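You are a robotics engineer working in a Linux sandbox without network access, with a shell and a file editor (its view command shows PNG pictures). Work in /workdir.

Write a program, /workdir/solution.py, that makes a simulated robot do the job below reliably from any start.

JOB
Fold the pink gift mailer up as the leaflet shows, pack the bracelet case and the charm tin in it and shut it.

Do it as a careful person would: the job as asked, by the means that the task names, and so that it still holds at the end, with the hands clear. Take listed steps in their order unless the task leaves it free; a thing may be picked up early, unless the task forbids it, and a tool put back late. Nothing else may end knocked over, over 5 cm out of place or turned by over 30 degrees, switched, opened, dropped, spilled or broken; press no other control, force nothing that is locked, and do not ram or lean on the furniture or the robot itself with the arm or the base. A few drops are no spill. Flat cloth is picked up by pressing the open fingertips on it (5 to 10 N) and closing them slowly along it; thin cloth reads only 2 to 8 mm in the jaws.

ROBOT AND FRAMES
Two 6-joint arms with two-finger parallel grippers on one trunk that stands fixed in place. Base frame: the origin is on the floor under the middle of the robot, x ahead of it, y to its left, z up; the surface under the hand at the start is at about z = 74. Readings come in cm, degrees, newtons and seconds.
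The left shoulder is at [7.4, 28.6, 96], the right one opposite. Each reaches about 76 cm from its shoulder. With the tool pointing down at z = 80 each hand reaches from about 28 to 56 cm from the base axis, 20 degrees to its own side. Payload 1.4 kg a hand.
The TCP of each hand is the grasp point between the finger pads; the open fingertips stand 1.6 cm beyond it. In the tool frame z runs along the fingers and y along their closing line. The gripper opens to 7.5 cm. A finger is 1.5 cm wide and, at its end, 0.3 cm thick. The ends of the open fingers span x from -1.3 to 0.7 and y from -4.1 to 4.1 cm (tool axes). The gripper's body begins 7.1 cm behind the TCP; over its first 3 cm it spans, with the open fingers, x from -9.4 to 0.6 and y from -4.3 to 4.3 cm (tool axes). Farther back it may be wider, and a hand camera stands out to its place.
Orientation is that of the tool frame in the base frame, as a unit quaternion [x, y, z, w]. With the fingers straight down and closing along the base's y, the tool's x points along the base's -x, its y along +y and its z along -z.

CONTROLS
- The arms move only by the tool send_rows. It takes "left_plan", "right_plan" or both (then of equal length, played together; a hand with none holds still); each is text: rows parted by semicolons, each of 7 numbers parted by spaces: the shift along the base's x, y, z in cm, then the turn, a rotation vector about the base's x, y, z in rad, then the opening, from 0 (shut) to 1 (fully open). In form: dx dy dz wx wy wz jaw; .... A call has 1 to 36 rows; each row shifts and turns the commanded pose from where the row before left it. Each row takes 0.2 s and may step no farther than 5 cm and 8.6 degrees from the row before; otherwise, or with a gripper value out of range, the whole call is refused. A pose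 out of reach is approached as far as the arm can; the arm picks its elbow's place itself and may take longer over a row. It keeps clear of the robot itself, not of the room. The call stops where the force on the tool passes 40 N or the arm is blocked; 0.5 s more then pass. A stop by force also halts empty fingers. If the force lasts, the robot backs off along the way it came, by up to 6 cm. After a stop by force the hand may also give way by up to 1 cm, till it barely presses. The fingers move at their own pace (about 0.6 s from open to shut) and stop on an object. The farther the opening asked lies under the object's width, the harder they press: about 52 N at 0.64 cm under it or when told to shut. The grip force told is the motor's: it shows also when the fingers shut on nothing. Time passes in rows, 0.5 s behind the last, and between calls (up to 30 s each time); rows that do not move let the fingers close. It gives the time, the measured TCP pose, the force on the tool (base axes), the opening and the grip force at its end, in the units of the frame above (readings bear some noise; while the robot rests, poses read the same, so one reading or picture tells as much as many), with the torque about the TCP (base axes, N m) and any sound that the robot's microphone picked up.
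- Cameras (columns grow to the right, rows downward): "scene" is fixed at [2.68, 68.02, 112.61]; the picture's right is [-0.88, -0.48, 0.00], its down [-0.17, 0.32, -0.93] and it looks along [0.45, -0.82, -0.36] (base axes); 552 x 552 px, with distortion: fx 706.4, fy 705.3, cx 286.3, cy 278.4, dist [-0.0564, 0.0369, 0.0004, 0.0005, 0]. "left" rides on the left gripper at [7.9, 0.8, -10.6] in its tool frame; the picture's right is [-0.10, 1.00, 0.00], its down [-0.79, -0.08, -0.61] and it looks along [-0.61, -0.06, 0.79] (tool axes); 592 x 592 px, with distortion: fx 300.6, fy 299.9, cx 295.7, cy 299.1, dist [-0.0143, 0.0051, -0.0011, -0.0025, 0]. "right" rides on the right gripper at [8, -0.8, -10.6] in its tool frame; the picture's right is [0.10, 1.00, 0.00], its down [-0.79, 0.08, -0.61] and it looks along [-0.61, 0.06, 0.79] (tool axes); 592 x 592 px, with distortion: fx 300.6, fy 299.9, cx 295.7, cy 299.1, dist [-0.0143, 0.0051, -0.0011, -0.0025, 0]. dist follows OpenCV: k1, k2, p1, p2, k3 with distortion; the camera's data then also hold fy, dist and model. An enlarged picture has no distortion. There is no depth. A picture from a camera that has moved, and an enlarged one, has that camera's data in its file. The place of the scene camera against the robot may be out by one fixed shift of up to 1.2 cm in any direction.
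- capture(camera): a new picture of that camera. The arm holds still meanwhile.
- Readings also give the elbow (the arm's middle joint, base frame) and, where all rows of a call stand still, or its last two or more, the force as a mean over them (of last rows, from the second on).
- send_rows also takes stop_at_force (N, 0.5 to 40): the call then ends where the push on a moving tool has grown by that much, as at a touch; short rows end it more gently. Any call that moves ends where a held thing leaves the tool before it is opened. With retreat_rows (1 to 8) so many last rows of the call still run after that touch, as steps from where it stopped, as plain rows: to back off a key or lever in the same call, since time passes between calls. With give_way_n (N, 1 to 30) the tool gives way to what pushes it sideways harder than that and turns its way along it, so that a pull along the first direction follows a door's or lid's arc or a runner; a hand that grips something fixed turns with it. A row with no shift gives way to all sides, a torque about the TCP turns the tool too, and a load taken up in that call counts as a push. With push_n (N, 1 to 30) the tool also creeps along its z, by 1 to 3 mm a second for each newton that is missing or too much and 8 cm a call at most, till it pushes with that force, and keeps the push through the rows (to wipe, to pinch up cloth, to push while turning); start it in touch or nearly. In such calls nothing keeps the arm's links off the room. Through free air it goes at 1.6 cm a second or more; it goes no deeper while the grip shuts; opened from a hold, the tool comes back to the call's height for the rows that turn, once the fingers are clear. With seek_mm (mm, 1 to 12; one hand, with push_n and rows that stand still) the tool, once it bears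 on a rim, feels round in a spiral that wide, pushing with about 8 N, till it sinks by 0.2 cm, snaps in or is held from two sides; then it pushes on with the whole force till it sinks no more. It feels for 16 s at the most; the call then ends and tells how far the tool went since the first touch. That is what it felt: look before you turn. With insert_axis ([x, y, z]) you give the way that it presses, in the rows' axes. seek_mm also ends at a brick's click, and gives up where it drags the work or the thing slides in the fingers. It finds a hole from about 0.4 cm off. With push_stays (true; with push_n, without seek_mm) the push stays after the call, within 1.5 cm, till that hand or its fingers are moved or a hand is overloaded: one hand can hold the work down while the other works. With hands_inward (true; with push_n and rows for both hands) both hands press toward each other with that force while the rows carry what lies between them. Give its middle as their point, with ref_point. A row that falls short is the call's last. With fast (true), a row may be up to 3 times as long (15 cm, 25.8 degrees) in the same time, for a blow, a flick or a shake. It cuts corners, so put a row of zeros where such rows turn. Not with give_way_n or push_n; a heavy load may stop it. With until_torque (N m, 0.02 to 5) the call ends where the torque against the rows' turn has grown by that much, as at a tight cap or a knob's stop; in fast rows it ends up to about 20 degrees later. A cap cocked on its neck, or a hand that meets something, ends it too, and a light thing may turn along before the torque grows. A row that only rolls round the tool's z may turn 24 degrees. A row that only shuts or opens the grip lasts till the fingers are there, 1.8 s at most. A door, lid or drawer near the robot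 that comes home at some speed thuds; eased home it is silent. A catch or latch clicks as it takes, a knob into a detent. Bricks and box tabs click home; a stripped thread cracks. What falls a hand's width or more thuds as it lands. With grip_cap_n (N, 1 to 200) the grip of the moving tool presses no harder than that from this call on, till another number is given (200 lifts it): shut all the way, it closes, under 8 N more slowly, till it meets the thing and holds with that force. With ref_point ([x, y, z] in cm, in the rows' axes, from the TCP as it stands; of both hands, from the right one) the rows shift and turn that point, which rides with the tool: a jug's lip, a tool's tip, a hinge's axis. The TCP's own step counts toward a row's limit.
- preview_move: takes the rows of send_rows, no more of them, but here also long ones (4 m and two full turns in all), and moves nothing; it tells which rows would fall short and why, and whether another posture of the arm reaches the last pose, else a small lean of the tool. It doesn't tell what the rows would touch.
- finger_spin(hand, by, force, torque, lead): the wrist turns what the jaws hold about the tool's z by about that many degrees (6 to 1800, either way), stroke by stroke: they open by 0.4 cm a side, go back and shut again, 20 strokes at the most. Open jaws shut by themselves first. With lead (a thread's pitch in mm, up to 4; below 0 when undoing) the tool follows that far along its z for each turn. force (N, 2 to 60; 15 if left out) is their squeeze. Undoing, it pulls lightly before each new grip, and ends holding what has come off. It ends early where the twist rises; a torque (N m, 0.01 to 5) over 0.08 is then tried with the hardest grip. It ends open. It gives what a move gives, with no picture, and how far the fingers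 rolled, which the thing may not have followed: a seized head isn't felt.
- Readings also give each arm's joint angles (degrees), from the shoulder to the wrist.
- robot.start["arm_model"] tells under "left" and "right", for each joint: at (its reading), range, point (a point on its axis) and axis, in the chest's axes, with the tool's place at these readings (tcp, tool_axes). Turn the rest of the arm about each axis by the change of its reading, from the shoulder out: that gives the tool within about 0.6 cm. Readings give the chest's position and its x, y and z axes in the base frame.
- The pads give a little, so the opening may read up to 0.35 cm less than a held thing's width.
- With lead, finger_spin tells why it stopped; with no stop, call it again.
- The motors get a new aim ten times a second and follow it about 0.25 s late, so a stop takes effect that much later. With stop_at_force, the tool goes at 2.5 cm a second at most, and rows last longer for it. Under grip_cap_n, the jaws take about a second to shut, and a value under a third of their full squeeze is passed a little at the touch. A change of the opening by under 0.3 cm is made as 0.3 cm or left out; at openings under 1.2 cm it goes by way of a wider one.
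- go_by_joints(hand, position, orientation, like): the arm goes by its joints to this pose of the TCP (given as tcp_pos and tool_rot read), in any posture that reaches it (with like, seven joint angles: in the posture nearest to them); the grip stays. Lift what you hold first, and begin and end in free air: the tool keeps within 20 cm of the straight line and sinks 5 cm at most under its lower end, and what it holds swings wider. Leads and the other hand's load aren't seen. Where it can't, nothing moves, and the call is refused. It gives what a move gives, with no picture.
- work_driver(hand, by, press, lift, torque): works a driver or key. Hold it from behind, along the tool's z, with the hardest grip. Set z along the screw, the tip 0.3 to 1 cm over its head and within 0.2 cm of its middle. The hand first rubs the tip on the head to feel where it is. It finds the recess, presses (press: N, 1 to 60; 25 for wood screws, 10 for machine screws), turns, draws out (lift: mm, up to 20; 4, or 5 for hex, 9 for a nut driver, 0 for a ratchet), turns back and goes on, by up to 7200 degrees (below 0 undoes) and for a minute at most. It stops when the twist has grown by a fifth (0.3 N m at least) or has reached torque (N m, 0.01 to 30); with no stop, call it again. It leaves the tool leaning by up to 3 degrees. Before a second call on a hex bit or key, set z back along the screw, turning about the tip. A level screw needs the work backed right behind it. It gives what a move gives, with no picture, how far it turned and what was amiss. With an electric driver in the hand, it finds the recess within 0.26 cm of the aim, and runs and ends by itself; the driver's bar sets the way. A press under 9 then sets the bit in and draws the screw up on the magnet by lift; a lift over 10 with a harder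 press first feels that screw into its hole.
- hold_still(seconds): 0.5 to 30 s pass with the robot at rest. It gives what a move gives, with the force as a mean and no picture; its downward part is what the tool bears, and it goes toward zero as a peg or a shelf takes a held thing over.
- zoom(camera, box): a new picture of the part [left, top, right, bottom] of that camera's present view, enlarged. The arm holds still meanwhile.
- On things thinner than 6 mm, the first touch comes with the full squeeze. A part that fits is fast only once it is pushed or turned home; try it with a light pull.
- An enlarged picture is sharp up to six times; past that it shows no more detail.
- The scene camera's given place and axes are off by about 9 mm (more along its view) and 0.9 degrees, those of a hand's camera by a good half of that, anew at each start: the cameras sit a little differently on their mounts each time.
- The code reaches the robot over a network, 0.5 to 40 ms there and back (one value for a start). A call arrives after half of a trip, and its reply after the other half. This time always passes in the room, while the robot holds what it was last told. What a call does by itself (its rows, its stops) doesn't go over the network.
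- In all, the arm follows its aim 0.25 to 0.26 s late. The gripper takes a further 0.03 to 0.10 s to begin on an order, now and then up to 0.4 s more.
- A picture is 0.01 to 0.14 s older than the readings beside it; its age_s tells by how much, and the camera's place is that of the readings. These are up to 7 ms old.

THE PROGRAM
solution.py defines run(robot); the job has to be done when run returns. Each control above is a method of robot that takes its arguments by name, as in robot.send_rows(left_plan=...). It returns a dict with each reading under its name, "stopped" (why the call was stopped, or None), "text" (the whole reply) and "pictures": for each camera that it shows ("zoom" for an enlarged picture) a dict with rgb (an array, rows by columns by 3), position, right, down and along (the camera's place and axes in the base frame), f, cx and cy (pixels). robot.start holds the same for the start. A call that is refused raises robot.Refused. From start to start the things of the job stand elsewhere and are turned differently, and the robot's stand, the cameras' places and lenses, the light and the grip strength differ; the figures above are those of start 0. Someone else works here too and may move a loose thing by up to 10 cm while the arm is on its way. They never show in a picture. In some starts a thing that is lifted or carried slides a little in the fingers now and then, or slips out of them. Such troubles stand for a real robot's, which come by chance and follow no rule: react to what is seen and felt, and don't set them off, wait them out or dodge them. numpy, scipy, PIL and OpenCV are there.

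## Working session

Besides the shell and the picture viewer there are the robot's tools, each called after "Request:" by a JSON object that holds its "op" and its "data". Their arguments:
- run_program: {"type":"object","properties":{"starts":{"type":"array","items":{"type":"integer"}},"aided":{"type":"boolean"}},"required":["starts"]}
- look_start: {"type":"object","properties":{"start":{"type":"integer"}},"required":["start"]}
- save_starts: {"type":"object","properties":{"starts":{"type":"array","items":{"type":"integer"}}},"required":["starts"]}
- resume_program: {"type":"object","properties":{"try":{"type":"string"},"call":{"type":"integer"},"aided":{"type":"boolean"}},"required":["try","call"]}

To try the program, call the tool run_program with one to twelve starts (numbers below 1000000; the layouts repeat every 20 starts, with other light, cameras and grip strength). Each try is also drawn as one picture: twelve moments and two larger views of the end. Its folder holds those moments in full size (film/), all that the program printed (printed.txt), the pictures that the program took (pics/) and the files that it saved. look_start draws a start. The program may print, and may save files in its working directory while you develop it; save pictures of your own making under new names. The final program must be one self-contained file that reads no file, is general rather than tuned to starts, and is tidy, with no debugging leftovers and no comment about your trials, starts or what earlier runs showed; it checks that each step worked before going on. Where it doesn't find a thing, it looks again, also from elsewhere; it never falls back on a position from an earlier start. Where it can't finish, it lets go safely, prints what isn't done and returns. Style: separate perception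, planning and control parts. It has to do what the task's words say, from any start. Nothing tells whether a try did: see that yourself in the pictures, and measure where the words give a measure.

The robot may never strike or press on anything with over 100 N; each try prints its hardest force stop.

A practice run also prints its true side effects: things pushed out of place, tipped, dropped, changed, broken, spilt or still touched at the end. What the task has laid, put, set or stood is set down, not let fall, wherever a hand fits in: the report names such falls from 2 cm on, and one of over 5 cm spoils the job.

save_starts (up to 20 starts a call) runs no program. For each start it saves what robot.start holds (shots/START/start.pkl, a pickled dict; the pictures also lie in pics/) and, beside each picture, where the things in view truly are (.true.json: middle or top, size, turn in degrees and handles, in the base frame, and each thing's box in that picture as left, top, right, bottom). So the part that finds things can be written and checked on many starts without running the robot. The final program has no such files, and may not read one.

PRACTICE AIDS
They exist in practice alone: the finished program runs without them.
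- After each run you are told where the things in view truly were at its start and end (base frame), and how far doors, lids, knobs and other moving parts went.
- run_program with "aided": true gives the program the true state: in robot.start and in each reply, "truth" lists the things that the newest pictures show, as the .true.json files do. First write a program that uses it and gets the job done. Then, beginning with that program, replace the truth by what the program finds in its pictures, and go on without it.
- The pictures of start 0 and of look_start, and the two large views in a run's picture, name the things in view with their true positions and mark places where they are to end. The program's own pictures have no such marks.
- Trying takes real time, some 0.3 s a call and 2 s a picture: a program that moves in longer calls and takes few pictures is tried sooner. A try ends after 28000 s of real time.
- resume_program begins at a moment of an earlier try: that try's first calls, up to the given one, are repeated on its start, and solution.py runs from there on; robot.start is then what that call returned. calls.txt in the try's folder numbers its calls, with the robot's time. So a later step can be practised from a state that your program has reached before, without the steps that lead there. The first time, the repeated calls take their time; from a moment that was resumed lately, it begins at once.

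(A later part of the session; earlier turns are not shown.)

```bash
cd /workdir; sed -n 271,520p src/e_planning.py
```

```text
        gap = held = control.opening(hand)
        offset, slant = edge(0) @ vec(sin(2.6), cos(2.6)), roll + 2.6
        for angles in np.arange(4, 37, 4).reshape(3, 3):
            if control.opening(hand) < max(gap, width) - 0.6:
                break
            stations = []
            for angle in angles:
                gap = np.sqrt(edge(angle) @ edge(angle) - offset ** 2)
                roll = slant + np.degrees(np.arctan2(*edge(angle)[::-1]) - np.arctan2(offset, gap))
                stations.append(pinch(roll, gap, 28, width - 1))
            lift = control.press_along(hand, stations, lift)
        else:
            control.wait(SETTING_TIME / 2)
        control.move(hand, pinch(roll, JAW, 8, JAW, lift / 2), pinch(min(roll, 12), JAW, 5, JAW),
                     pinch(np.clip(roll, 0, 10), JAW, 0, JAW, 3), step=0.8)

    def fold_over(self, hand, crease, heading, lean, toward, start, end, push):
        """Carries a lifted panel over, well past upright, and lets the crease set."""
        control, width = self.control, crease.width

        def finger(out, up, push=(0, 0)):
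            return self.at(crease.point(out, up), heading, lean, toward, 0, push[0] * crease.out + push[1] * EZ)

        def on_edge(angle):
            return finger(width * cos(angle) + 0.45, low + max(width * sin(angle) - 0.95, 0), (angle / 30 - push, 2))

        def on_face(angle, force=0):
            radius = width - np.interp(angle, (100, 150), (0.9, 1.5))
            return finger(radius * cos(angle), CARD / 2 + radius * sin(angle), (-force * sin(angle), force * cos(angle)))

        low = 0.5
        if start < 25:
            self.come_over(hand, finger(-2.5, 3))
            control.move(hand, finger(-2.5, 2), grip_cap_n=200)
            low = control.feel_down(hand, finger(-2.5, CARD), 0.9) + 0.05
            control.move(hand, finger(-2.5, 4.5), finger(width + 1.5, 4.5))
        else:
            self.come_over(hand, finger(width + 1.5, 3))
        control.move(hand, finger(width + 1.5, 2), grip_cap_n=200)
        control.move(hand, finger(width + 1.4, low), finger(width * cos(start) + 0.5, low),
                     *[on_edge(a) for a in np.arange(start, 66, 10)], step=0.6)
        control.move(hand, *[on_face(a, 3 + max(110 - a, 0) / 15) for a in [*range(80, end, 10), end]], step=1.5)
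        control.settle(hand, on_face(end, 3))
        control.wait(SETTING_TIME)
        control.move(hand, *[on_face(a) for a in range(end - 10, int(0.6 * end) - 10, -10)], finger(3.5, width - 0.9), step=1.5)

    def grip_side(self, hand, side, y):
        """Takes a standing side wall by its top edge and keeps it nearly upright."""
        def grip(angle, jaw):
            station = self.at((side * (SIDE_X + 3.0 / np.tan(np.radians(angle))), y, 3.2), -OWN[hand] * 90, 35,
                              OWN[hand] * 90, jaw)
            tilt = small_frame(0.0, self.estimate.floor[:3, 1] * side * 4, station.point)
            return Station(tilt @ station.pose, jaw)

        angle = self.estimate.angles[SIDES[side] + " side"]
        self.come_over(hand, grip(angle, 4))
        self.control.move(hand, grip(angle, 4), step=2, grip_cap_n=30)
        self.control.move(hand, grip(86, 0), rest=5)

    def sweep_ear(self, hand, side, end, start, stop):
        """Sweeps an ear in, well past square, and lets the crease set."""
        control = self.control
        hinge = vec(side * (SIDE_X + 0.15), end * EAR_Y, 2.5)

        def finger(angle, force=0.0, clear=0.7):
            along, normal = vec(-side * sin(angle), end * cos(angle), 0), vec(side * cos(angle), end * sin(angle), 0)
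            radius = np.interp(angle, (90, 140), (4.8, 3.9))
            return self.at(hinge + radius * along + clear * normal, -end * 90, 38, end * 90, 0, -force * normal)

        self.come_over(hand, finger(start, clear=2.6))
        control.move(hand, finger(start, clear=2.6))
        control.move(hand, *[finger(a, a / 70) for a in [*np.arange(start, stop, 15), stop]], step=1.0)
        control.settle(hand, finger(stop, stop / 70))
        control.wait(SETTING_TIME)
        control.move(hand, *[finger(a) for a in (120, 100, 80, 60)], step=1.5)

    def astride_front(self, z, jaw, push=0):
        """The left hand's fingers on either side of the front wall."""
        return self.at((0, 7.3, z), 0, jaw=jaw, push=(0, 0, -push))

    def roll_front(self):
        """Stands the front wall up and rolls its inner wall down over the ears; ends with both between the left fingers."""
        control = self.control

        def side_grip(x, z, jaw, push=0):
            return self.at((-x, -1.8, z), 90, 30, -90, jaw, (0, 0, -push))

        def finger(y, z, gap=0.0, which=-1):
            return self.at((0, y, z), 0, 48, 90, gap, ref=fingertip(which, gap))

        def on_inner(roll, inner, radius, lean):
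            """One fingertip presses the inner wall while the other backs the front wall."""
            panel = self.folded("inner", front=90, roll=roll, inner=inner)
            point = carry(panel, (0, INNER_Y + radius, -0.3))
            gap = np.clip((7.95 - point[1]) / cos(lean) + 0.6, 3 if roll + inner < 140 else 0, JAW)
            return self.at(point, 0, lean, 90, gap, 18 / (radius + 0.6) * panel[:3, 2], fingertip(-1, gap))

        flat = self.angle("front") < 25
        self.come_over("left", finger(21.5, 9))
        self.come_over("right", side_grip(9.3, 8, 4))
        control.move("right", side_grip(9.3, 1.6, 4), step=2, grip_cap_n=40)
        control.move("right", side_grip(SIDE_X, 1.3, 0), rest=5)
        control.move("right", side_grip(SIDE_X, 1.3, 0, 18))
        if flat:
            control.move("left", finger(21.5, 2), grip_cap_n=60)
            control.move("left", finger(20.5, 0.5), finger(18.8, 0.5), finger(18.0, 1.6), step=0.6)
            control.move("left", finger(15.4, 5.4), finger(12, 8.4), finger(8.6, 9.6, 3), step=0.8)
            for stage in ((12, 18, 3.2, 48), (28, 26, 3.2, 46), (40, 36, 3.1, 42)):
                control.move("left", on_inner(*stage), step=0.5)
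        else:
            control.move("left", finger(20, 9, JAW, 1), finger(16, 2.4, JAW, 1), grip_cap_n=60)
            control.move("left", finger(8.2, 2.6, JAW, 1), step=0.8)
        for stage in ((48, 44, 2.8, 38), (54, 56, 2.9, 32), (62, 68, 3.4, 26), (68, 78, 3.8, 16), (70, 92, 3.7, 7), (70, 102, 3.7, 3)):
            control.move("left", on_inner(*stage), step=0.5)
        control.move("left", self.astride_front(2.3, 1.4), rest=3, grip_cap_n=12)
        control.move("left", self.astride_front(1.8, 0.2), rest=6, step=0.6, grip_cap_n=20)
        control.move("right", side_grip(SIDE_X, 1.3, 3), rest=3)
        control.move("right", side_grip(SIDE_X, 9, 3))

    def press_tabs(self, clicks):
        """Presses the rolled wall home from the top, and works the inner wall to and fro till its tabs have clicked."""
        control = self.control

        def on_top(z, push=0):
            return self.at((-5.5, 7.9, z), -45, 45, -105, 0, (0, -0.2 * push, -push))

        control.swing(right=on_top(11).shifted(-6 * EY))
        control.move("right", on_top(8))
        control.move("right", on_top(6.5), step=0.5)
        for push, squeeze in ((14, 10), (21, 10), (27, 10), (27, 16), (29, 8), (29, 10), (30, 16), (30, 8), (30, 12)):
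            control.move("right", on_top(6.2, push), step=0.5, rest=1)
            control.move("left", self.astride_front(2.0, 1.3), rest=4, grip_cap_n=60)
            if control.clicks > clicks and push > 25:
                break
            control.move("left", self.astride_front(2.0, 0.2), rest=6, grip_cap_n=squeeze)
            control.move("left", self.astride_front(1.6, 0.2, 15), rest=2)
        control.move("right", on_top(6.5), on_top(9), on_top(11).shifted(-8 * EY))

    def pinch_front(self):
        """The left hand holds the tray down by its front wall."""
        self.come_over("left", self.astride_front(8, 4))
        self.control.move("left", self.astride_front(3.8, 4), step=2, grip_cap_n=30)
        self.control.grip("left", 0)
        self.control.move("left", self.astride_front(3.8, 0, 5))

    def lid_point(self, panel, y, back, lid, flap=0.0, out=0.0):
        """A point on the middle line of a panel behind the floor, so far off its outer face (mailer axes)."""
        return carry(self.folded(panel, back=back, lid=lid, flap=flap), (0, y, -out))

    def lid_lies(self):
        """Whether the lid's end is too near the table for a finger to pass under it."""
        return self.lid_point("lid", FLAP_Y, self.angle("back"), self.angle("lid"))[2] < 2.1

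    def lift_lid(self):
        """Lifts the lid by its flap till it stays off the table."""
        control, flap = self.control, self.estimate.angles["flap"]

        def grip(back, jaw, depth=2.3):
            lid = min(back / 2, 8)
            lean = max(90 - flap - back - lid, -16)
            return self.at(self.lid_point("flap", FLAP_END + depth, back, lid, 90 - lean - back - lid), 0, lean, -90, jaw)

        self.come_over("right", grip(0, 3, -2))
        control.move("right", grip(0, 3, -2), grip(0, 3), step=1.5, grip_cap_n=30)
        control.grip("right", 0)
        control.move("right", *[grip(back, 0) for back in range(6, 43, 6)], step=1.5, exact=False)
        control.wait(4)
        control.move("right", *[grip(back, 0) for back in (36, 30, 24, 18)], step=1.5, exact=False)
        control.grip("right", 3, rows=3)
        control.move("right", grip(18, 3, -3))

    def behind_lid(self, back, lid, radius, lean=48):
        """The right fingertips on the lid's outer face, so far from its hinge."""
        return self.at(self.lid_point("lid", LID_Y - radius, back, lid, out=0.45), 0, lean, -90, 0)

    def raise_back(self):
        """Takes the lid from below and pushes the back wall upright."""
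        control, angles, lean = self.control, self.estimate.angles, 48
        along, under = vec(0, sin(lean), -cos(lean)), vec(0, -cos(lean), -sin(lean))

        def finger(point):
            return self.at(np.maximum(point, (0, -99, 1.3)), 0, lean, -90, 0)

        def under_end(rise):
            end = self.lid_point("lid", FLAP_Y, angles["back"] + 0.6 * rise, angles["lid"] + 0.4 * rise)
            return end + 2 * along + 0.65 * under

        rises = np.arange(0, 76 - angles["back"] - angles["lid"], 6)
        if len(rises):
            start = under_end(0) + (0, -0.5, -0.7)
            self.come_over("right", finger(start - 7 * EY))
            control.move("right", finger(start - 7 * EY + 2 * EZ), step=2)
            control.move("right", finger(start - 4 * EY), step=0.8)
            control.settle("right", finger(start - 4 * EY), tries=1, within=0.3)
            control.move("right", control.station["right"].shifted(4 * self.estimate.floor[:3, 1]), step=1)
            control.move("right", *[finger(under_end(rise)) for rise in rises], finger((0, -14, 14)), step=1.5)
        else:
            self.come_over("right", finger((0, -17, 12)), TABLE + 14)
        for point in ((0, -11.4, 10), (0, -10, 5), (0, -8.2, 5)):
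            control.move("right", finger(point), step=1.5)
        control.settle("right", finger((0, -8.2, 5)), tries=1)

    def close_lid(self):
        """With the back wall up: brings the lid over, tucks its flap in behind the front wall and presses it shut."""
        control = self.control

        def on_lid(angle, radius, lean=48, gap=0.0, force=None):
            force = 22 / radius if force is None else force
            return self.at(self.lid_point("lid", LID_Y - radius, 90, angle, out=0.2), 0, lean, -90, gap,
                           force * vec(0, cos(angle), -sin(angle)), fingertip(1, gap))

        def astride(angle, force):
            """One finger presses the lid while the other backs the back wall."""
            return on_lid(angle, np.interp(angle, (60, 75, 90), (6.5, 7.0, 7.3)), np.interp(angle, (60, 90), (38, 12)), JAW, force)

        def backstop(z, lean, gap):
            return self.at((0, 7.7, z), 0, lean, 90, gap, ref=fingertip(1, gap))

        def tip(y, z, push=0):
            return self.at((0, y, z), 0, 55, 90, 0, (0, -push, 0))

        def on_flap(angle):
            return tip(*self.lid_point("flap", FLAP_Y - 3.8, 90, 58, angle, out=0.35)[1:], max(angle - 65, 0) / 14)

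        control.move("right", self.behind_lid(78, 0, 0.0), self.behind_lid(80, 3, 6), on_lid(5, 7.5), on_lid(15, 7.5), step=1)
        control.move("left", backstop(3.8, 0, 1.2), rest=2)
        control.move("left", backstop(4.2, 0, 3), backstop(5.2, 15, 3), backstop(5.3, 55, 3), backstop(5.3, 55, 1.8), step=1)
        control.move("right", *[on_lid(angle, 7.5) for angle in (25, 35, 42, 52)], step=0.8)
        control.move("right", on_lid(54, 7.3, 24), on_lid(54, 7, 24, JAW), step=0.8, rest=3)
        control.move("right", on_lid(60, 6.5, 38, JAW), step=0.8)
        control.settle("right", on_lid(60, 6.5, 38, JAW))
        control.move("left", tip(12.5, 6.5), tip(14, 11), tip(12, 14.5), on_flap(35), step=2)
        control.move("left", *[on_flap(angle) for angle in (50, 60, 70, 80, 90, 100, 112)], step=0.8)
        control.move_both(step=0.8, left=[tip(5.5, 8.4, 3), tip(5.7, 7.3, 3), tip(6.3, 7.2, 3)],
                          right=[astride(angle, 5) for angle in (66, 72, 77)])
        control.move("left", tip(12, 8.5), step=1.5)
        for angle in (80, 84):
            control.move("right", astride(angle, 8), step=0.6)
        control.wait(4)
        control.move("right", astride(80, 0), step=0.6)
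        control.move("right", astride(80, 0).shifted((0, -1.5, 0)), astride(80, 0).shifted((0, -5, 8)), step=1.5)
```

```bash
cd /workdir; cat src/f_packing.py
```

```text
CARRY_HEIGHT = 8.8


class Packer(Folder):
    """Sliding things and the mailer about on the table, and packing."""

    def in_mailer(self, points, mailer=None):
        """Places on the table in the mailer's axes."""
        x, y, yaw = self.pose if mailer is None else mailer
        return (np.asarray(points) - (x, y)) @ turn(EZ, yaw)[:2, :2]

    def shoulder_bearing(self, hand, place):
        dx, dy = self.control.arms[hand].points[0][:2] - place
        return np.degrees(np.arctan2(dy, dx))

    def obstacles(self, besides=None):
        """Points on all that a hand has to keep clear of while it handles one thing."""
        card = surface_points(self.estimate.frames(), 0.5)
        others = [np.c_[thing.corners(*seen), np.full(len(thing.outline), TABLE + thing.height)]
                  for thing, seen in self.sightings.items() if thing is not besides]
        return np.vstack([card[card[:, 2] > TABLE + 0.8], *others])

    def first_possible(self, hand, choices, obstacles=np.zeros((0, 3))):
        """The first of (choice, stations) whose stations are all within reach and clear."""
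        for choice, stations in choices:
            if not any(touches(station, obstacles) or self.control.crowding(hand, station) for station in stations):
                return choice
        return None

    def base_height(self, place):
        """The height of what a thing lies on."""
        card = surface_points(self.estimate.frames(), 0.5)
        return CARD * (np.linalg.norm(card - (*place, TABLE), axis=1).min() < 1.0)

    def find_thing(self, thing):
        """Looks at a thing from close by; where it has gone, looks about for it."""
        hand = thing.hand
        self.park(OTHER[hand])
        self.rise(hand)
        for _ in range(3):
            if thing in self.sightings:
                place = self.sightings[thing][0]
                bearing = self.shoulder_bearing(hand, place)
                for swerve in (0, -OWN[hand] * 50):
                    views = [on_table((*place, 1), bearing + 180 + swerve, lean, bearing, JAW, ref=SIGHT) for lean in range(0, 60, 8)]
                    view = self.first_possible(hand, [(view, [view]) for view in views], self.obstacles(thing))
                    if view and self.note_things([self.picture_from(hand, view)], [thing]):
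                        if np.linalg.norm(self.sightings[thing][0] - place) < 4:
                            return self.sightings[thing]
                        break
                else:
                    del self.sightings[thing]
            else:
                self.note_things(self.pictures_of_table(), [thing])
        raise Trouble(f"the {thing.name} is not to be seen")

    def slide_thing(self, thing, goal):
        """Draws a thing over the table with a fingertip on its top."""
        hand, (place, _) = thing.hand, self.sightings[thing]
        bearing, top = self.shoulder_bearing(hand, place), thing.height + self.base_height(place)
        ahead = 0.3 * thing.width / 2 * unit(goal - place)

        def press(spot, height, grip, push=(0, 0, 0)):
            return on_table((*spot + ahead, top + height), *grip, 0, push)

        grips = [(bearing + 180, lean, bearing) for lean in (0, 10, 20, 30)]
        grips += [(bearing + OWN[hand] * 90, lean, bearing) for lean in (0, 20, 38, 46, 54)]
        grips += [(-OWN[hand] * heading, lean, 0) for lean in (0, 12, 24, 36) for heading in (90, 45)]
        grip = self.first_possible(hand, [(grip, [press(spot, height, grip) for spot in (place, goal) for height in (-1, 5)])
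                                          for grip in grips], self.obstacles(thing))
        if grip is None:
            raise Trouble(f"the {thing.name} is out of reach")
        self.come_over(hand, press(place, 5, grip), max(self.travel_height(), TABLE + 7))
        self.control.move(hand, press(place, 1.5, grip), grip_cap_n=200)
        lift = self.control.bear_down(hand, press(place, 0, grip, (0, 0, -12)), 0.9)
        shares = np.linspace(0, 1, 2 + int(np.linalg.norm(goal - place) / 2))[1:]
        drag = (*4 * unit(goal - place), -12)
        self.control.press_along(hand, [press(place + share * (goal - place), 0, grip, drag) for share in shares], lift, chunk=2)
        self.control.move(hand, press(goal, 0.8, grip), press(goal, 5, grip), step=1)
        self.sightings[thing] = (goal, self.sightings[thing][1])

    def in_the_way(self, thing, place, goal):
        """Whether a thing would meet the mailer on its way to a pose, or the hands that work at its ends there."""
        card = surface_points(panel_frames(np.eye(4), self.estimate.angles), 1.0)[:, :2]
        swept = min(np.linalg.norm(card - self.in_mailer(place, self.pose + share * (goal - self.pose)), axis=1).min()
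                    - (2.5 if share > 0.5 else 5 * share) for share in np.linspace(0.1, 1, 10))
        u, v = self.in_mailer(place, goal)
        return swept < thing.radius or (abs(u) < 5 + thing.radius and -37 - thing.radius < v < 24 + thing.radius)

    def clear_way(self, goal):
        for thing in THINGS:
            for _ in range(3):
                if thing not in self.sightings or not self.in_the_way(thing, self.sightings[thing][0], goal):
                    break
                place = spot = self.find_thing(thing)[0]
                outward = vec(0, np.sign(place[1] - goal[1] + 6))
                while self.in_the_way(thing, spot, goal):
                    spot = spot + outward
                if spot is not place:
                    self.slide_thing(thing, spot + 2 * outward)
                    self.find_thing(thing)

    def slide_mailer(self, goal):
        """Draws the mailer over the table with a fingertip near a corner of its floor and one near a corner of its lid."""
        start, control, force = self.pose, self.control, 12
        corners = {"left": ((6.8, 5.8), (-6.8, 5.8), (5, 3.5), (-5, 3.5), (0, 0)),
                   "right": ((-6.5, -25.8), (6.5, -25.8), (-4, -24), (4, -24), (0, -19))}

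        def press(hand, share, height, grip, push=0):
            (spot, heading, lean), s = grip, OWN[hand]
            point, here, there = (self.at((*spot, 0), 0, mailer=start + part * (goal - start)).point[:2] for part in (share, 0, 1))
            drag = 0.45 * unit(there - here) * min(4 * share, np.linalg.norm(there - here), 1)
            return on_table((*point, CARD + height), -s * heading, lean, s * (180 - heading), 0, push * vec(*drag, -1))

        grips, lifts, walls = {}, {}, self.obstacles()
        for hand in HANDS:
            choices = [(spot, heading, lean) for spot in corners[hand] for lean in (16, 8, 24) for heading in (70, 90, 50, 110)]
            grips[hand] = self.first_possible(hand, (
                (grip, [press(hand, share, height, grip, push) for share in (0, 1) for height, push in ((0, force), (7, 0))])
                for grip in choices if not touches(press(hand, 0, 0, grip), walls, margin=1.0)))
            if grips[hand] is None:
                raise Trouble("the mailer is out of reach")
        self.park("right")
        for hand, grip in grips.items():
            self.come_over(hand, press(hand, 0, 4, grip), max(self.travel_height(), TABLE + 5))
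            control.move(hand, press(hand, 0, 1.6, grip))
            control.settle(hand, press(hand, 0, 1.6, grip), tries=1)
            lifts[hand] = control.bear_down(hand, press(hand, 0, 0, grip, force), 1.0)
        count = 3 + int(max(np.abs(goal - start) / (2, 2, 5)))
        for share in np.linspace(0, 1, count)[1:]:
            control.move_both(step=0.6, **{hand: [press(hand, share, lifts[hand], grip, force)] for hand, grip in grips.items()})
            for hand in HANDS:
                lifts[hand] += np.clip((control.force(hand)[2] - force) / 35, -0.3, 0.4)
        control.move_both(step=1, **{hand: [press(hand, 1, height, grip) for height in (1, 4)] for hand, grip in grips.items()})
        self.estimate.place(goal, 1.5, 5)

    def holds(self, thing):
        return abs(self.control.opening(thing.hand) - thing.width + 0.15) < 0.6

    def packed(self, thing):
        """Whether a thing lies within the tray, clear of where the wings and the flap go."""
        if thing not in self.sightings:
            return False
        u, v = self.in_mailer(thing.corners(*self.sightings[thing])).T
        return np.abs(u).max() < 7.3 and np.abs(v + 0.2).max() < 5.8

    def room_for(self, thing):
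        """The best place for a thing in the tray (mailer axes)."""
        if thing is CASE or not self.packed(CASE):
            return vec(2.8, -0.2) if thing is CASE else vec(-3.7, -0.2)
        case = self.in_mailer(CASE.corners(*self.sightings[CASE])).astype(np.float32)
        spots = [(u, v) for u in np.arange(-4.2, 4.3, 0.6) for v in np.arange(-2.6, 2.3, 0.6)]
        return vec(*max(spots, key=lambda s: min(-cv2.pointPolygonTest(case, s, True), 3.8) - 0.05 * np.hypot(*s)))

    def plan_carry(self, thing):
        """Heading of the pick, lean, and heading of the put; None if the thing cannot be taken where it lies."""
        hand, (place, yaw), spot = thing.hand, self.sightings[thing], self.room_for(thing)
        facing = self.shoulder_bearing(hand, place) + 180
        if thing is CASE:
            picks, puts, leans = (facing + wrap(yaw - facing, 180), facing + wrap(yaw - facing, 180) + 180), (90,), (22, 28, 14, 5)
        else:
            picks, puts, leans = facing + vec(0, -30, 30, -60, 60, -90), (0, -90, -45, 45), (12, 22, 0)
        low = 0.6 + self.base_height(place)
        return self.first_possible(hand, (
            ((pick, lean, put), [on_table((*place, z), pick, lean, pick + 180, JAW) for z in (low, 3.5, 6.5, 9)]
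             + [self.at((*spot, z), put, lean, put + 180, thing.width + 0.8) for z in (0.9, 9)])
            for lean in leans for pick in picks for put in puts), self.obstacles(thing))

    def take(self, thing, heading, lean):
        """Grips a thing low by its sides; says whether that worked."""
        hand, control, (place, yaw) = thing.hand, self.control, self.sightings[thing]
        self.come_over(hand, on_table((*place, 9), heading, lean, heading + 180, JAW), max(self.travel_height(), TABLE + 9))
        control.move(hand, on_table((*place, 5.5), heading, lean, heading + 180, JAW), grip_cap_n=200)
        if self.note_things([control.picture(hand)], [thing]):
            if np.linalg.norm(self.sightings[thing][0] - place) > 1.5:
                return False
            heading += wrap(self.sightings[thing][1] - yaw, 180) * (thing is CASE)
            place = self.sightings[thing][0]
        low = on_table((*place, 0.4 + 0.01 * lean + self.base_height(place)), heading, lean, heading + 180, JAW)
        control.move(hand, low.shifted(2.5 * EZ))
        control.settle(hand, low.shifted(2.5 * EZ), tries=1, within=0.3)
        control.move(hand, control.station[hand].shifted(-2.5 * EZ), step=1)
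        if carry(control.pose(hand), TIP)[2] < low.point[2] + 0.9:
            control.settle(hand, low)
            control.grip(hand, 0)
        if not self.holds(thing):
            self.let_go(hand, JAW)
        return self.holds(thing)

    def carry_in(self, thing, heading, lean):
        """Sets the thing in the hand down in the tray; goes no farther with it once it has slipped out."""
        hand, control, spot = thing.hand, self.control, self.room_for(thing)

        def over(z):
            return self.at((*spot, z), heading, lean, heading + 180, 0)

        control.move(hand, control.station[hand].shifted((TABLE + CARRY_HEIGHT - control.station[hand].point[2]) * EZ), step=2)
        if self.holds(thing):
            control.swing(**{hand: over(CARRY_HEIGHT)})
        if self.holds(thing):
            control.settle(hand, over(CARRY_HEIGHT))
            control.move(hand, control.station[hand].shifted((2.5 - CARRY_HEIGHT) * EZ), step=2)
        if self.holds(thing):
            control.move(hand, over(0.75 + 0.01 * lean), step=0.6)
            control.settle(hand, over(0.75 + 0.01 * lean))
            self.sightings[thing] = (over(0).point[:2], self.pose[2] + heading)
        control.grip(hand, thing.width + 0.8, rows=4)
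        self.rise(hand)

    def pack(self, thing):
        """Carries a thing into the tray, or first draws it to where it can be taken."""
        hand, control = thing.hand, self.control
        place, _ = self.find_thing(thing)
        if self.packed(thing):
            return
        plan = self.plan_carry(thing)
        if plan is None:
            handy = vec(max(36, self.room.edge + 8), OWN[hand] * np.clip(abs(place[1]), 38, 44))
            self.slide_thing(thing, place + np.clip(handy - place, -16, 16))
            return
        pick, lean, put = plan
        if not self.take(thing, pick, lean):
            return
        taken_at = control.station[hand]
        with self.checked(hand, 0):
            try:
                self.carry_in(thing, put, lean)
            except Trouble:
                if self.holds(thing):
                    self.come_over(hand, taken_at, TABLE + CARRY_HEIGHT)
                    control.move(hand, taken_at, step=1.5)
                raise
        self.find_thing(thing)
```

```bash
cd /workdir; cat src/g_job.py; cat dev/harness.py; cat dev/sub.py
```

```text
MOST_TRIES = 7


class Job(Packer):
    """The order of the work: each step is chosen by what the last look showed."""

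    def __init__(self, robot):
        super().__init__(robot)
        self.overbend = {}
        self.tries = Counter()
        self.calibrated = False

    def bring_mailer(self, left=(), right=()):
        """Slides the mailer square to the robot, to where each hand reaches some places and the stands leave room."""
        card = surface_points(panel_frames(frame(None, TABLE * EZ), self.estimate.angles), 1.0)

        def fault(pose, margin):
            x, y, yaw = pose
            lacks = [self.room.edge + 8.5 - x, self.room.overlap(carry(frame(turn(EZ, yaw), (x, y, 0)), card)) + 0.8]
            crowding = [self.control.crowding(hand, self.at(*place, mailer=pose + (shift, 0, 0)))
                        for hand, places in zip(HANDS, (left, right)) for place in places for shift in (-margin, margin)]
            return max(0, max(lacks) + margin, *crowding) + (abs(yaw) > 4 or not 3.5 < y < 14)

        if fault(self.pose, 0.3) == 0:
            return
        goal = min((vec(x, y, 0) for x in np.arange(27, 44) for y in (6, 9, 12)),
                   key=lambda pose: 10 * fault(pose, 1.3) + abs(pose[0] - 38.5) + 0.5 * pose[1])
        for _ in range(3):
            if fault(self.pose, 0.3) <= fault(goal, 0.9):
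                break
            self.clear_way(goal)
            with self.checked("left", -3):
                self.slide_mailer(goal)

    def bring_side(self, side):
        self.bring_mailer(left=[((side * 11.5, 4, 0.5), -90, 4.5, 90 - side * 90, JAW, (0, 0, -28)),
                                ((side * 15.9, 5.5, 0.6), -90, 22, 90 + 5 * side, 0)],
                          right=[((0, -6, 0), 70, 25, -100, 0)])

    def bring_wing(self, side):
        self.bring_mailer(left=[((0, -17, 0), -90, 38, 90, 0)],
                          right=[((side * 10.3, -22, 0.5), 90, 4.5, 90 - side * 90, JAW, (0, 0, -28)),
                                 ((side * 14.6, -23.5, 0.6), 90, 36, -90, 0)])

    def bring_ear(self, side, end):
        sweeper, holder = HANDS[::end]
        self.bring_mailer(**{sweeper: [((side * 11.4, end * 12, z), -end * 90, 38, end * 90, 0) for z in (2.5, 9)],
                             holder: [((side * 9.2 * (not self.locked), -end * 4.5, 3.2), end * 90, 35, -end * 90, 4)]})

    def bring_front(self):
        self.bring_mailer(left=[((0, 21.5, z), 0, 48, 90, 0) for z in (0.5, 9)] + [((0, 7.3, 1.6), 0)],
                          right=[((-9.3, -1.8, 1.3), 90, 30, -90, 4), ((-5.5, 7.9, 6.2), -45, 45, -105, 0, (0, -5, -27))])

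    def bring_lid(self):
        self.bring_mailer(left=[((0, 7.3, 3.8), 0)],
                          right=[((0, -29, 2.3), 0, 90 - self.angle("flap"), -90, 3), ((0, -21, 16.5), 0, -16, -90, 3)])

    def bend_for(self, hinge, rest, most):
        """How far to bend a crease for it to rest at an angle; farther each time it has come back short."""
        if hinge in self.overbend:
            self.overbend[hinge] += np.clip((rest - self.angle(hinge)) / 0.657, 3, 8) * (self.angle(hinge) > rest - 20)
        return int(min(self.overbend.setdefault(hinge, 10 + rest / 0.657), most))

    def push_for(self, hinge):
        """How hard to bear on a panel's edge; harder each time it has slipped away."""
        return min(6 + 1.5 * self.tries[f"fold the {hinge}"], 12)

    def set_out(self):
        self.bring_side(1)
        self.calibrate()
        self.calibrated = True

    def lift_inner(self):
        with self.checked("left", 6, {"inner": (0, 24)}):
            self.park("right")
            self.lift_edge("left", Crease(0, INNER_Y, 90, 5.47), 0)

    def fold_side(self, side):
        hinge = SIDES[side] + " side"
        self.bring_side(side)
        if self.angle(hinge) < 5:
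            with self.checked("left", 0, {hinge: (0, 24)}, side):
                self.park("right")
                self.lift_edge("left", Crease(side * SIDE_X, 4, 90 - side * 90, 5.73), -90)
        if self.angle(hinge) >= 5:
            with self.checked("left", 0, {hinge: (0, 100)}, side):
                self.come_over("left", self.at((side * 15, 6, 3), -90, 22, 90, 0))
                self.hold_down("right", 0, -6, 70, 25, -100)
                self.fold_over("left", Crease(side * SIDE_X, 5.5, 90 - side * 90, 5.73), -90, 22, 90 + 5 * side,
                               min(self.angle(hinge), 55), self.bend_for(hinge, 83, 150), self.push_for(hinge))

    def fold_ear(self, side, end):
        hinge = f"{SIDES[side]} {'front' if end > 0 else 'back'} ear"
        sweeper, holder = HANDS[::end]
        self.bring_ear(side, end)
        start, stop = max(self.angle(hinge) - 12, 0), self.bend_for(hinge, 91 if end > 0 else 96, 162)
        with self.checked(sweeper, end * 4, {hinge: (0, 120), **({} if self.locked else {SIDES[side] + " side": (66, 96)})}, side):
            self.come_over(sweeper, self.at((side * 11, end * 13, 9), -end * 90, 35, end * 90, 0))
            if self.locked:
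                self.pinch_front()
            else:
                self.grip_side(holder, side, -end * 4.5)
            self.sweep_ear(sweeper, side, end, start, stop)
            self.rise(sweeper)
            self.let_go(holder)

    def fold_front(self):
        self.bring_front()
        clicks = self.control.clicks
        with self.checked("right", -3, {name + " back ear": (50, 110) for name in SIDES.values()}):
            try:
                self.roll_front()
                self.press_tabs(clicks)
                self.control.grip("left", 2.5, rows=4)
                self.let_go("left", 6)
            finally:
                self.locked = self.control.clicks > clicks
                if self.locked:
                    for hinge, angle in zip(TRAY, (90, 87, 93, 89, 89, 90, 90)):
                        self.estimate.expect(hinge, angle, 0.5)
                else:
                    self.estimate.expect("front", 52, 4)
                    self.unsure.update(front=(0, 70), roll=(0, 60), inner=(6, 90))

    def fold_wing(self, side):
        hinge = SIDES[side] + " wing"
        self.bring_wing(side)
        if self.angle(hinge) < 5:
            with self.checked("right", -18, {hinge: (0, 24)}, side):
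                self.park("left")
                self.lift_edge("right", Crease(side * WING_X, -22, 90 - side * 90, 4.9), 90)
        if self.angle(hinge) >= 5:
            with self.checked("right", -18, {hinge: (0, 120)}, side):
                self.come_over("right", self.at((side * 14, -23.5, 3), 90, 36, -90, 0))
                self.hold_down("left", 0, -17, -90, 38, 90)
                self.fold_over("right", Crease(side * WING_X, -23.5, 90 - side * 90, 4.9), 90, 36, -90,
                               min(self.angle(hinge), 55), self.bend_for(hinge, 93, 165), self.push_for(hinge))

    def fold_flap(self):
        crease = Crease(0, FLAP_Y, -90, 4.78)
        if self.angle("flap") < 5:
            with self.checked("right", -24, {"flap": (0, 24)}):
                self.park("left")
                self.lift_edge("right", crease, 0)
        if self.angle("flap") >= 5:
            with self.checked("right", -24, {"flap": (0, 100)}):
                self.come_over("right", self.at((0, -33, 3), 0, 25, -90, 0))
                self.hold_down("left", 0, -17, -90, 38, 90)
                self.fold_over("right", crease, 0, 25, -90, min(self.angle("flap"), 55),
                               self.bend_for("flap", 65, 130), self.push_for("flap"))
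            self.bring_lid()

    def shut(self):
        with self.checked("left", 0):
            self.park("right")
            self.pinch_front()
            if self.lid_lies():
                self.lift_lid()
                self.look("right", -17, {"back": (0, 28), "lid": (-4, 20), "flap": (40, 84)}, alone=False)
            if self.lid_lies():
                raise Trouble("the lid did not stay up")
            self.unsure.update({"back": (10, 94), "lid": (0, 94), "flap": (40, 100), "far wing": (40, 100), "near wing": (40, 100)})
            self.raise_back()
            self.close_lid()
            for hinge in self.unsure:
                self.estimate.expect(hinge, 90, 3)

    def short_of(self, hinge, angle):
        """Whether a crease needs more folding; a little less will do once it has been tried three times."""
        return self.angle(hinge) < angle - 3 * max(self.tries[f"fold the {hinge}"] - 2, 0)

    def next_step(self):
        """The first step of the leaflet that is not done, as its name and how to do it; None at the end."""
        if self.room is None:
            return "find the blank", self.survey
        if self.lost:
            return "find the mailer again", self.find_mailer
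        if not self.calibrated:
            return "lay out the blank", self.set_out
        if not self.locked and self.angle("inner") < 4:
            return "lift the inner wall", self.lift_inner
        for side, name in SIDES.items():
            if self.short_of(name + " side", 72):
                return f"fold the {name} side", lambda: self.fold_side(side)
        if self.angle("back") < 30:
            for side, name in reversed(SIDES.items()):
                for end, word, least in ((1, "front", 81), (-1, "back", 89 if self.locked else 70)):
                    if self.short_of(f"{name} {word} ear", least):
                        return f"fold the {name} {word} ear", lambda: self.fold_ear(side, end)
            if not self.locked:
                return "roll the front wall", self.fold_front
            for side, name in SIDES.items():
                if self.short_of(name + " wing", 88):
                    return f"fold the {name} wing", lambda: self.fold_wing(side)
            if self.short_of("flap", 54):
                return "fold the flap", self.fold_flap
            for thing in THINGS:
                if not self.packed(thing):
                    return f"pack the {thing.name}", lambda: self.pack(thing)
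        if self.angle("back") + self.angle("lid") < 172:
            return "shut the lid", self.shut
        return None

    def work(self):
        """Does step after step; returns the name of the one at which it had to give up, if any."""
        while step := self.next_step():
            name, do = step
            self.tries[name] += 1
            if self.tries[name] > MOST_TRIES:
                return name
            try:
                do()
            except Trouble as trouble:
                print(f"Could not {name}: {trouble}.")
                self.back_off()
                self.lost = True
        return None


def run(robot):
    job = Job(robot)
    undone = job.work()
    with suppress(Trouble):
        job.park(*HANDS)
    print(f"Not done: {undone}, and the steps after it." if undone else "The mailer is folded, packed and shut.")
import sys, glob, pickle, os, time, traceback
import numpy as np
np.set_printoptions(precision=2, suppress=True, linewidth=200)
for f in sorted(glob.glob('/workdir/src/*.py')): exec(compile(open(f).read(), f, 'exec'), globals())
TN={'left side':'far side','right side':'near side','left front ear':'far front ear','right front ear':'near front ear','left back ear':'far back ear','right back ear':'near back ear','front wall':'front','wall top':'roll','inner wall':'inner','back wall':'back','lid':'lid','lid flap':'flap','left lid wing':'far wing','right lid wing':'near wing'}
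SH={'far side':'fS','near side':'nS','far front ear':'fFE','near front ear':'nFE','far back ear':'fBE','near back ear':'nBE','front':'F','roll':'R','inner':'I','back':'B','lid':'L','flap':'Fl','far wing':'fW','near wing':'nW'}
LOG=None
def log(*a):
    global LOG
    if LOG is None: LOG=open('log.txt','w')
    print(*a,file=LOG,flush=True)
class Spy:
    """Wraps the robot: counts calls, keeps the truth, logs sounds."""
    def __init__(s,r): s.r=r; s.start=r.start; s.Refused=r.Refused; s.n=0; s.T={}; s.fresh=set(); s.note(r.start); s.t=0
    def note(s,o):
        s.fresh=set()
        for t in o.get('truth',[]):
            n=t['name'].replace('pink gift mailer ',''); n=TN.get(n,n); s.T[n]=t; s.fresh.add(n)
        s.t=o.get('t',getattr(s,'t',0))
    def __getattr__(s,k):
        f=getattr(s.r,k)
        def g(**kw):
            o=f(**kw); s.n+=1; s.note(o)
            if o.get('stopped'): log('  STOP',s.n,o['stopped'][:90],o['left_force'],o['right_force'])
            for l in o['text'].split('\n'):
                if any(w in l for w in ('sound','short','heard','click','reach','thud')): log('  TEXT',s.n,l[:260])
            return o
        return g
    def ang(s): return {h:s.T[h]['now'] for h in HINGES if h in s.T}
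    def box(s):
        m=s.T['pink gift mailer']; return np.array(m['centre']),(m['yaw']%360)-180
    def line(s,only=None):
        if 'pink gift mailer' not in s.T: return ''
        c,y=s.box(); b='box %.1f %.1f %.1f y%.0f t%.0f | '%(*c,y,s.T['pink gift mailer']['tilt']); k=np.r_[c,y/4,s.T['pink gift mailer']['tilt']/4]
        if np.abs(k-s.__dict__.get('lastbox',0)).max()<0.15: b='| '
        else: s.lastbox=k
        return b+' '.join('%s=%.0f%s'%(SH[h],a,'' if h in s.fresh else '?') for h,a in s.ang().items() if abs(a-s.__dict__.setdefault('seen',{}).get(h,0))>0.9 and not s.seen.update({h:a}))
REC=[]
def show(c,tag,*hands):
    out=''
    REC.append(dict(tag=tag,reading={k:v for k,v in c.reading.items() if k not in('pictures','truth','text')},aimed=dict(c.aimed))); pickle.dump((REC,c.arms),open('rec.pkl','wb'))
    for h in hands:
        B=invert(c.estimate.floor); st=c.station[h]; p=carry(B@c.pose(h),st.ref); a=carry(B,st.point); out+=' %s%s lag%s F%s'%(h[0],(p+(0,0,0.15)).round(1),(p-a).round(1),(B[:3,:3]@c.force(h)).round(0))+(' w%.2f g%.0f'%(c.opening(h),c.reading[h+'_grasp_force']) if c.opening(h)>0.1 else '')
    log('#%d %s'%(c.robot.n,tag),out,c.robot.line())
def checkpoint(obj,c,name):
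    """Saves the program's state at the present call, for resume_program."""
    r=c.robot; c.robot=None
    try: pickle.dump(dict(obj=obj,n=r.n,T=r.T),open(f'ck_{name}.pkl','wb'))
    finally: c.robot=r
    log('CHECKPOINT',name,'call',r.n)
def restore(robot,path):
    d=pickle.load(open(path,'rb')); r=Spy(robot); r.n=d['n']; r.T={**d['T'],**r.T}; o=d['obj']; c=getattr(o,'control',o); c.robot=r
    if not hasattr(c,'station'): c.station={h:Station(c.estimate.correction(h,c.aimed[h])@c.sent[h],c.jaw[h]*7.5) for h in HANDS}
    return o,r
def tool(at,heading,lean=0,toward=0,ref=TIP):
    R=turn(vec(-sin(toward),cos(toward),0),lean)@turn(EZ,heading)@FINGERS_DOWN
    return frame(R,np.asarray(at,float)-R@ref)
def M(c,at,heading,lean=0,toward=0,ref=TIP,jaw=None,push=(0,0,0)):
    """Station given in mailer axes, z from the table."""
    x,y,_,_,_,yaw=c.estimate.mean[c.estimate.POSE]
    return Station(frame(turn(EZ,yaw),(x,y,TABLE))@tool(at,heading,lean,toward,ref),jaw,turn(EZ,yaw)@np.array(push,float),ref)
def sync(c):
    cen,yaw=c.robot.box(); e=c.estimate; e.mean[54:56]=cen[:2]; e.mean[59]=yaw
def both(c,step=3.0,rest=0,**kw):
    opts={k:kw.pop(k) for k in list(kw) if k not in HANDS}
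    paths={h:c.rows(h,ps,step) for h,ps in kw.items()}
    return c.play({h:p+p[-1:]*rest for h,p in paths.items()},**opts)
def job_from(robot,path):
    o,r=restore(robot,path)
    if isinstance(o,Control):
        j=Job.__new__(Job); j.control=o; j.estimate=o.estimate; o=j
    return o,o.control,r
def sync(c):
    r=c.robot; cen,yaw=r.box(); e=c.estimate; e.mean[54:56]=cen[:2]
    if abs(wrap(e.mean[59]-yaw))>0.7: e.mean[59]=yaw
    for h,a in r.ang().items(): e.mean[e.index(h)]=a

TRACK=[]
_play=Control.play
def _spy_play(self,paths,*a,**kw):
    last={h:self.aimed[h] for h in paths}
    sl=self.__dict__.setdefault('dev_slack',{h:np.zeros(6) for h in HANDS})
    for h,p in paths.items():
        for st,q in p: sl[h]=np.clip(sl[h]+(q-last[h])/0.6,-1,1); last[h]=q
    _play(self,paths,**kw)
    who=traceback.extract_stack()[-3].name
    for h in paths: TRACK.append((h,who,self.aimed[h],sl[h].copy(),self.joints(h),self.arms[h].gravity(self.joints(h)),self.force(h)))
    pickle.dump(TRACK,open('track.pkl','wb'))
Control.play=_spy_play

def overlay(e,p,scale=1):
    im=cv2.resize(p.rgb[...,::-1],None,fx=scale,fy=scale,interpolation=cv2.INTER_CUBIC).copy(); o=Outline(p,e.camera(p),e.frames())
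    for q,op in zip(o.pixels,o.open): cv2.circle(im,tuple(np.round(((q+0.5)*scale-0.5)*16).astype(int).tolist()),14,(0,255,0) if op else (255,255,0),-1,cv2.LINE_AA,4)
    return im
def sheet(ims,cols,out='/tmp/a.png',size=None):
    ims=[cv2.resize(i,size,interpolation=cv2.INTER_AREA) if size else i for i in ims]
    while len(ims)%cols: ims.append(np.zeros_like(ims[0]))
    cv2.imwrite(out,np.vstack([np.hstack(ims[i:i+cols]) for i in range(0,len(ims),cols)]))
def sync(c):
    r=c.robot; cen,yaw=r.box(); e=c.estimate; e.mean[48:50]=cen[:2]
    if abs(wrap(e.mean[50]-yaw))>0.7: e.mean[50]=yaw
    for h,a in r.ang().items(): e.mean[e.index(h)]=a

# ---------------- generic dev hooks
CFG=dict(override=True,mock=False,n=0)
def where():
    fr=[f for f in traceback.extract_stack() if '/src/' in f.filename and 'control' not in f.filename and f.name!='<lambda>']
    return '%s:%d'%(fr[-1].name,fr[-1].lineno) if fr else ''
def _logged_play(self,paths,*a,**kw):
    try: _play(self,paths,*a,**kw)
    finally:
        if not CFG['mock']:
            out=''; B=invert(self.estimate.floor)
            for h in paths:
                st=self.station[h]; p=carry(B@self.pose(h),st.ref); a=carry(B,st.point)
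                if 'lift_edge' in where(): out+=' r%.1f/%.1f'%tuple(np.degrees(np.arcsin(q[2,1])) for q in (st.pose,self.pose(h)))
                out+=' %s%s lag%s F%s'%(h[0],(p+(0,0,0.15)).round(1),(p-a).round(1),(B[:3,:3]@self.force(h)).round(0))+(' w%.2f g%.0f'%(self.opening(h),self.reading[h+'_grasp_force']) if 0.1<self.opening(h)<7.4 else '')
            log('  #%d %s'%(self.robot.n,where()),re.sub(r'\[ +','[',re.sub(r' +',' ',out)),self.robot.line())
Control.play=_logged_play
_track=Estimate.track; _fit_pose=Estimate.fit_pose; _note=Mover.note_things
def _dev_track(e,pictures,changed):
    r=CFG['job'].control.robot
    if CFG['mock']:
        for h in changed:
            a=e.angles[h]
            if a==90 and h in ('back','lid'): continue
            e.expect(h,{'inner':9,'back':8,'lid':3}.get(h, a if a>60 and 'ear' not in h else 92 if 'ear' in h else 13 if changed[h][1]<50 else 80 if 'side' in h else 93 if 'wing' in h else 65),1)
        return True
    pre=(e.mean.copy(),e.cov.copy()); ok=_track(e,pictures,changed); CFG['n']+=1
    for p in pictures: p.__dict__.pop('contrast',None)
    pickle.dump(dict(pre=pre,arms=e.arms,pictures=pictures,changed=changed,T=dict(r.T),fresh=set(r.fresh),where=where(),post=e.mean.copy()),open('look_%03d.pkl'%r.n,'wb'))
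    s='LOOK #%d %s %s'%(r.n,pictures[0].hand,'ok' if ok else 'FAILED')
    if 'pink gift mailer' in r.T:
        cen,yaw=r.box(); s+=' pose%s err%s'%(e.mean[e.POSE].round(1),(e.mean[e.POSE]-np.r_[cen[:2],yaw]).round(1))
        for h,a in r.ang().items():
            d=e.angles[h]-a
            if h in changed or abs(d)>2.5: s+=' %s=%.0f(%+.1f%s)'%(SH[h],a,d,'' if h in r.fresh else '?')
            if CFG['override'] and abs(d)>4 and h in r.fresh: e.expect(h,a,1); s+='!!'
    else: s+=' pose%s '%e.mean[e.POSE].round(1)+' '.join('%s=%.0f'%(SH[h],e.angles[h]) for h in changed)
    log(s); return ok
Estimate.track=_dev_track
def _dev_note(j,pictures,things):
    r=j.control.robot
    if CFG['mock']:
        for th in things:
            if th not in j.sightings and th.name in r.T: j.sightings[th]=(vec(*r.T[th.name]['centre'][:2]),r.T[th.name]['yaw'])
        return things
    seen=_note(j,pictures,things); views=j.estimate.views(pictures)
    for p in pictures: p.__dict__.pop('contrast',None)
    pickle.dump(dict(views=views,names=[t.name for t in things],T=dict(r.T),where=where()),open('thing_%03d.pkl'%r.n,'wb'))
    for th in things:
        s='THING #%d %s %s'%(r.n,th.name,j.sightings[th][0].round(1) if th in seen else 'NOT SEEN')
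        if th in seen and th.name in r.T: t=r.T[th.name]; s+=' err%s %.0f tilt%s'%((j.sightings[th][0]-t['centre'][:2]).round(1),wrap(j.sightings[th][1]-t['yaw'],180),t['tilt'])
        log(s)
    return seen
Mover.note_things=_dev_note
def save_job(j,name):
    c=j.control; r=c.robot; c.robot=None; S=j.sightings; j.sightings={t.name:v for t,v in S.items()}; rd=c.reading; c.reading={k:v for k,v in rd.items() if k not in('pictures','truth')}
    try: pickle.dump(dict(obj=j,n=r.n,T=r.T),open('ck_%03d.pkl'%r.n,'wb'))
    finally: c.robot=r; j.sightings=S; c.reading=rd
def load_job(robot,path):
    d=pickle.load(open(path,'rb')); r=Spy(robot); r.n=d['n']; r.T={**d['T'],**r.T}; j=d['obj']; j.control.robot=r
    j.sightings={t:j.sightings[t.name] for t in THINGS if t.name in j.sightings}
    if 'room' in j.__dict__: j.control.room=j.__dict__.pop('room'); j.control.room.stands=minimum_filter1d(j.control.room.stands,28)
    for k,v in dict(unsure={},lost=False,surveys=1,tries=Counter(),calibrated=True).items(): j.__dict__.setdefault(k,v)
    return j
def begin(robot,ck=None,**cfg):
    j=load_job(robot,ck) if ck else Job(Spy(robot))
    CFG.update(job=j,mock=type(robot).__name__=='Mock',**cfg)
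    if CFG['mock']: mock_perception(j)
    return j
def mock_perception(j):
    r=j.control.robot
    def fit_pose(e,pictures,wanted=None):
        if j.room is None: cen,yaw=r.box(); e.place((*cen[:2],yaw),1,1)
        return True
    Estimate.fit_pose=fit_pose
    class R(Room):
        def __init__(s,views,pose):
            import __main__; i=__main__.START; s.y=np.arange(-44,44,0.25); E=EDGES[i]; s.edge=E; s.stands=np.where(s.y>-2,E+34.8,np.where(s.y>-40,E+36.5,86))
    globals()['Room']=R; globals()['save_job']=lambda *a:None
    Packer.holds=lambda s,t:True
    _press=Folder.__dict__.get('_press',Folder.press_tabs); Folder._press=_press
    def press(s,c): _press(s,c); s.control.clicks+=1
    Folder.press_tabs=press
EDGES=[22,30.75,17,16,25,19,23,20,22,20,17,15.5,28.5,14.75,21,24,20,21,24,30.75]
class Halt(BaseException): pass
_next=Job.next_step; _back=Mover.back_off
def _dev_next(j):
    step=_next(j)
    if step is None: log('DONE #%d t=%.0f'%(j.control.robot.n,j.control.robot.t)); return None
    save_job(j,''); log('STEP #%d %s  t=%.0f'%(j.control.robot.n,step[0],j.control.robot.t),j.pose.round(1))
    if CFG.get('until') and CFG['until'] in step[0]: raise Halt
    if j.tries[step[0]]>=CFG['tries']: log('GIVE UP',step[0]); raise Halt
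    return step
def _dev_back(j):
    t=sys.exc_info()[1]; log('TROUBLE #%d'%j.control.robot.n,str(t)[:110],' > '.join('%s:%d'%(f.name,f.lineno) for f in traceback.extract_tb(t.__traceback__) if '/src/' in f.filename))
    CFG['troubles']-=1
    if CFG['troubles']<0: raise Halt
    _back(j)
Job.next_step=_dev_next; Mover.back_off=_dev_back
def drive(j,until=None,tries=4,troubles=2):
    CFG.update(until=until,tries=tries,troubles=troubles)
    try: log('LEFT',j.work()); j.park(*HANDS)
    except Halt: pass
def sub(f,a,b,n=1):
    s=open(f).read(); assert s.count(a)>=1,(f,a); assert n==0 or s.count(a)==n,(f,a,s.count(a)); open(f,'w').write(s.replace(a,b))
def between(f,a,b,new):
    s=open(f).read(); i=s.index(a); k=s.index(b,i); open(f,'w').write(s[:i]+new+s[k:])
A,G,P,C,E,K,J=['/workdir/src/'+n for n in ('a_head.py','b_geometry.py','c_perception.py','d_control.py','e_planning.py','f_packing.py','g_job.py')]
```

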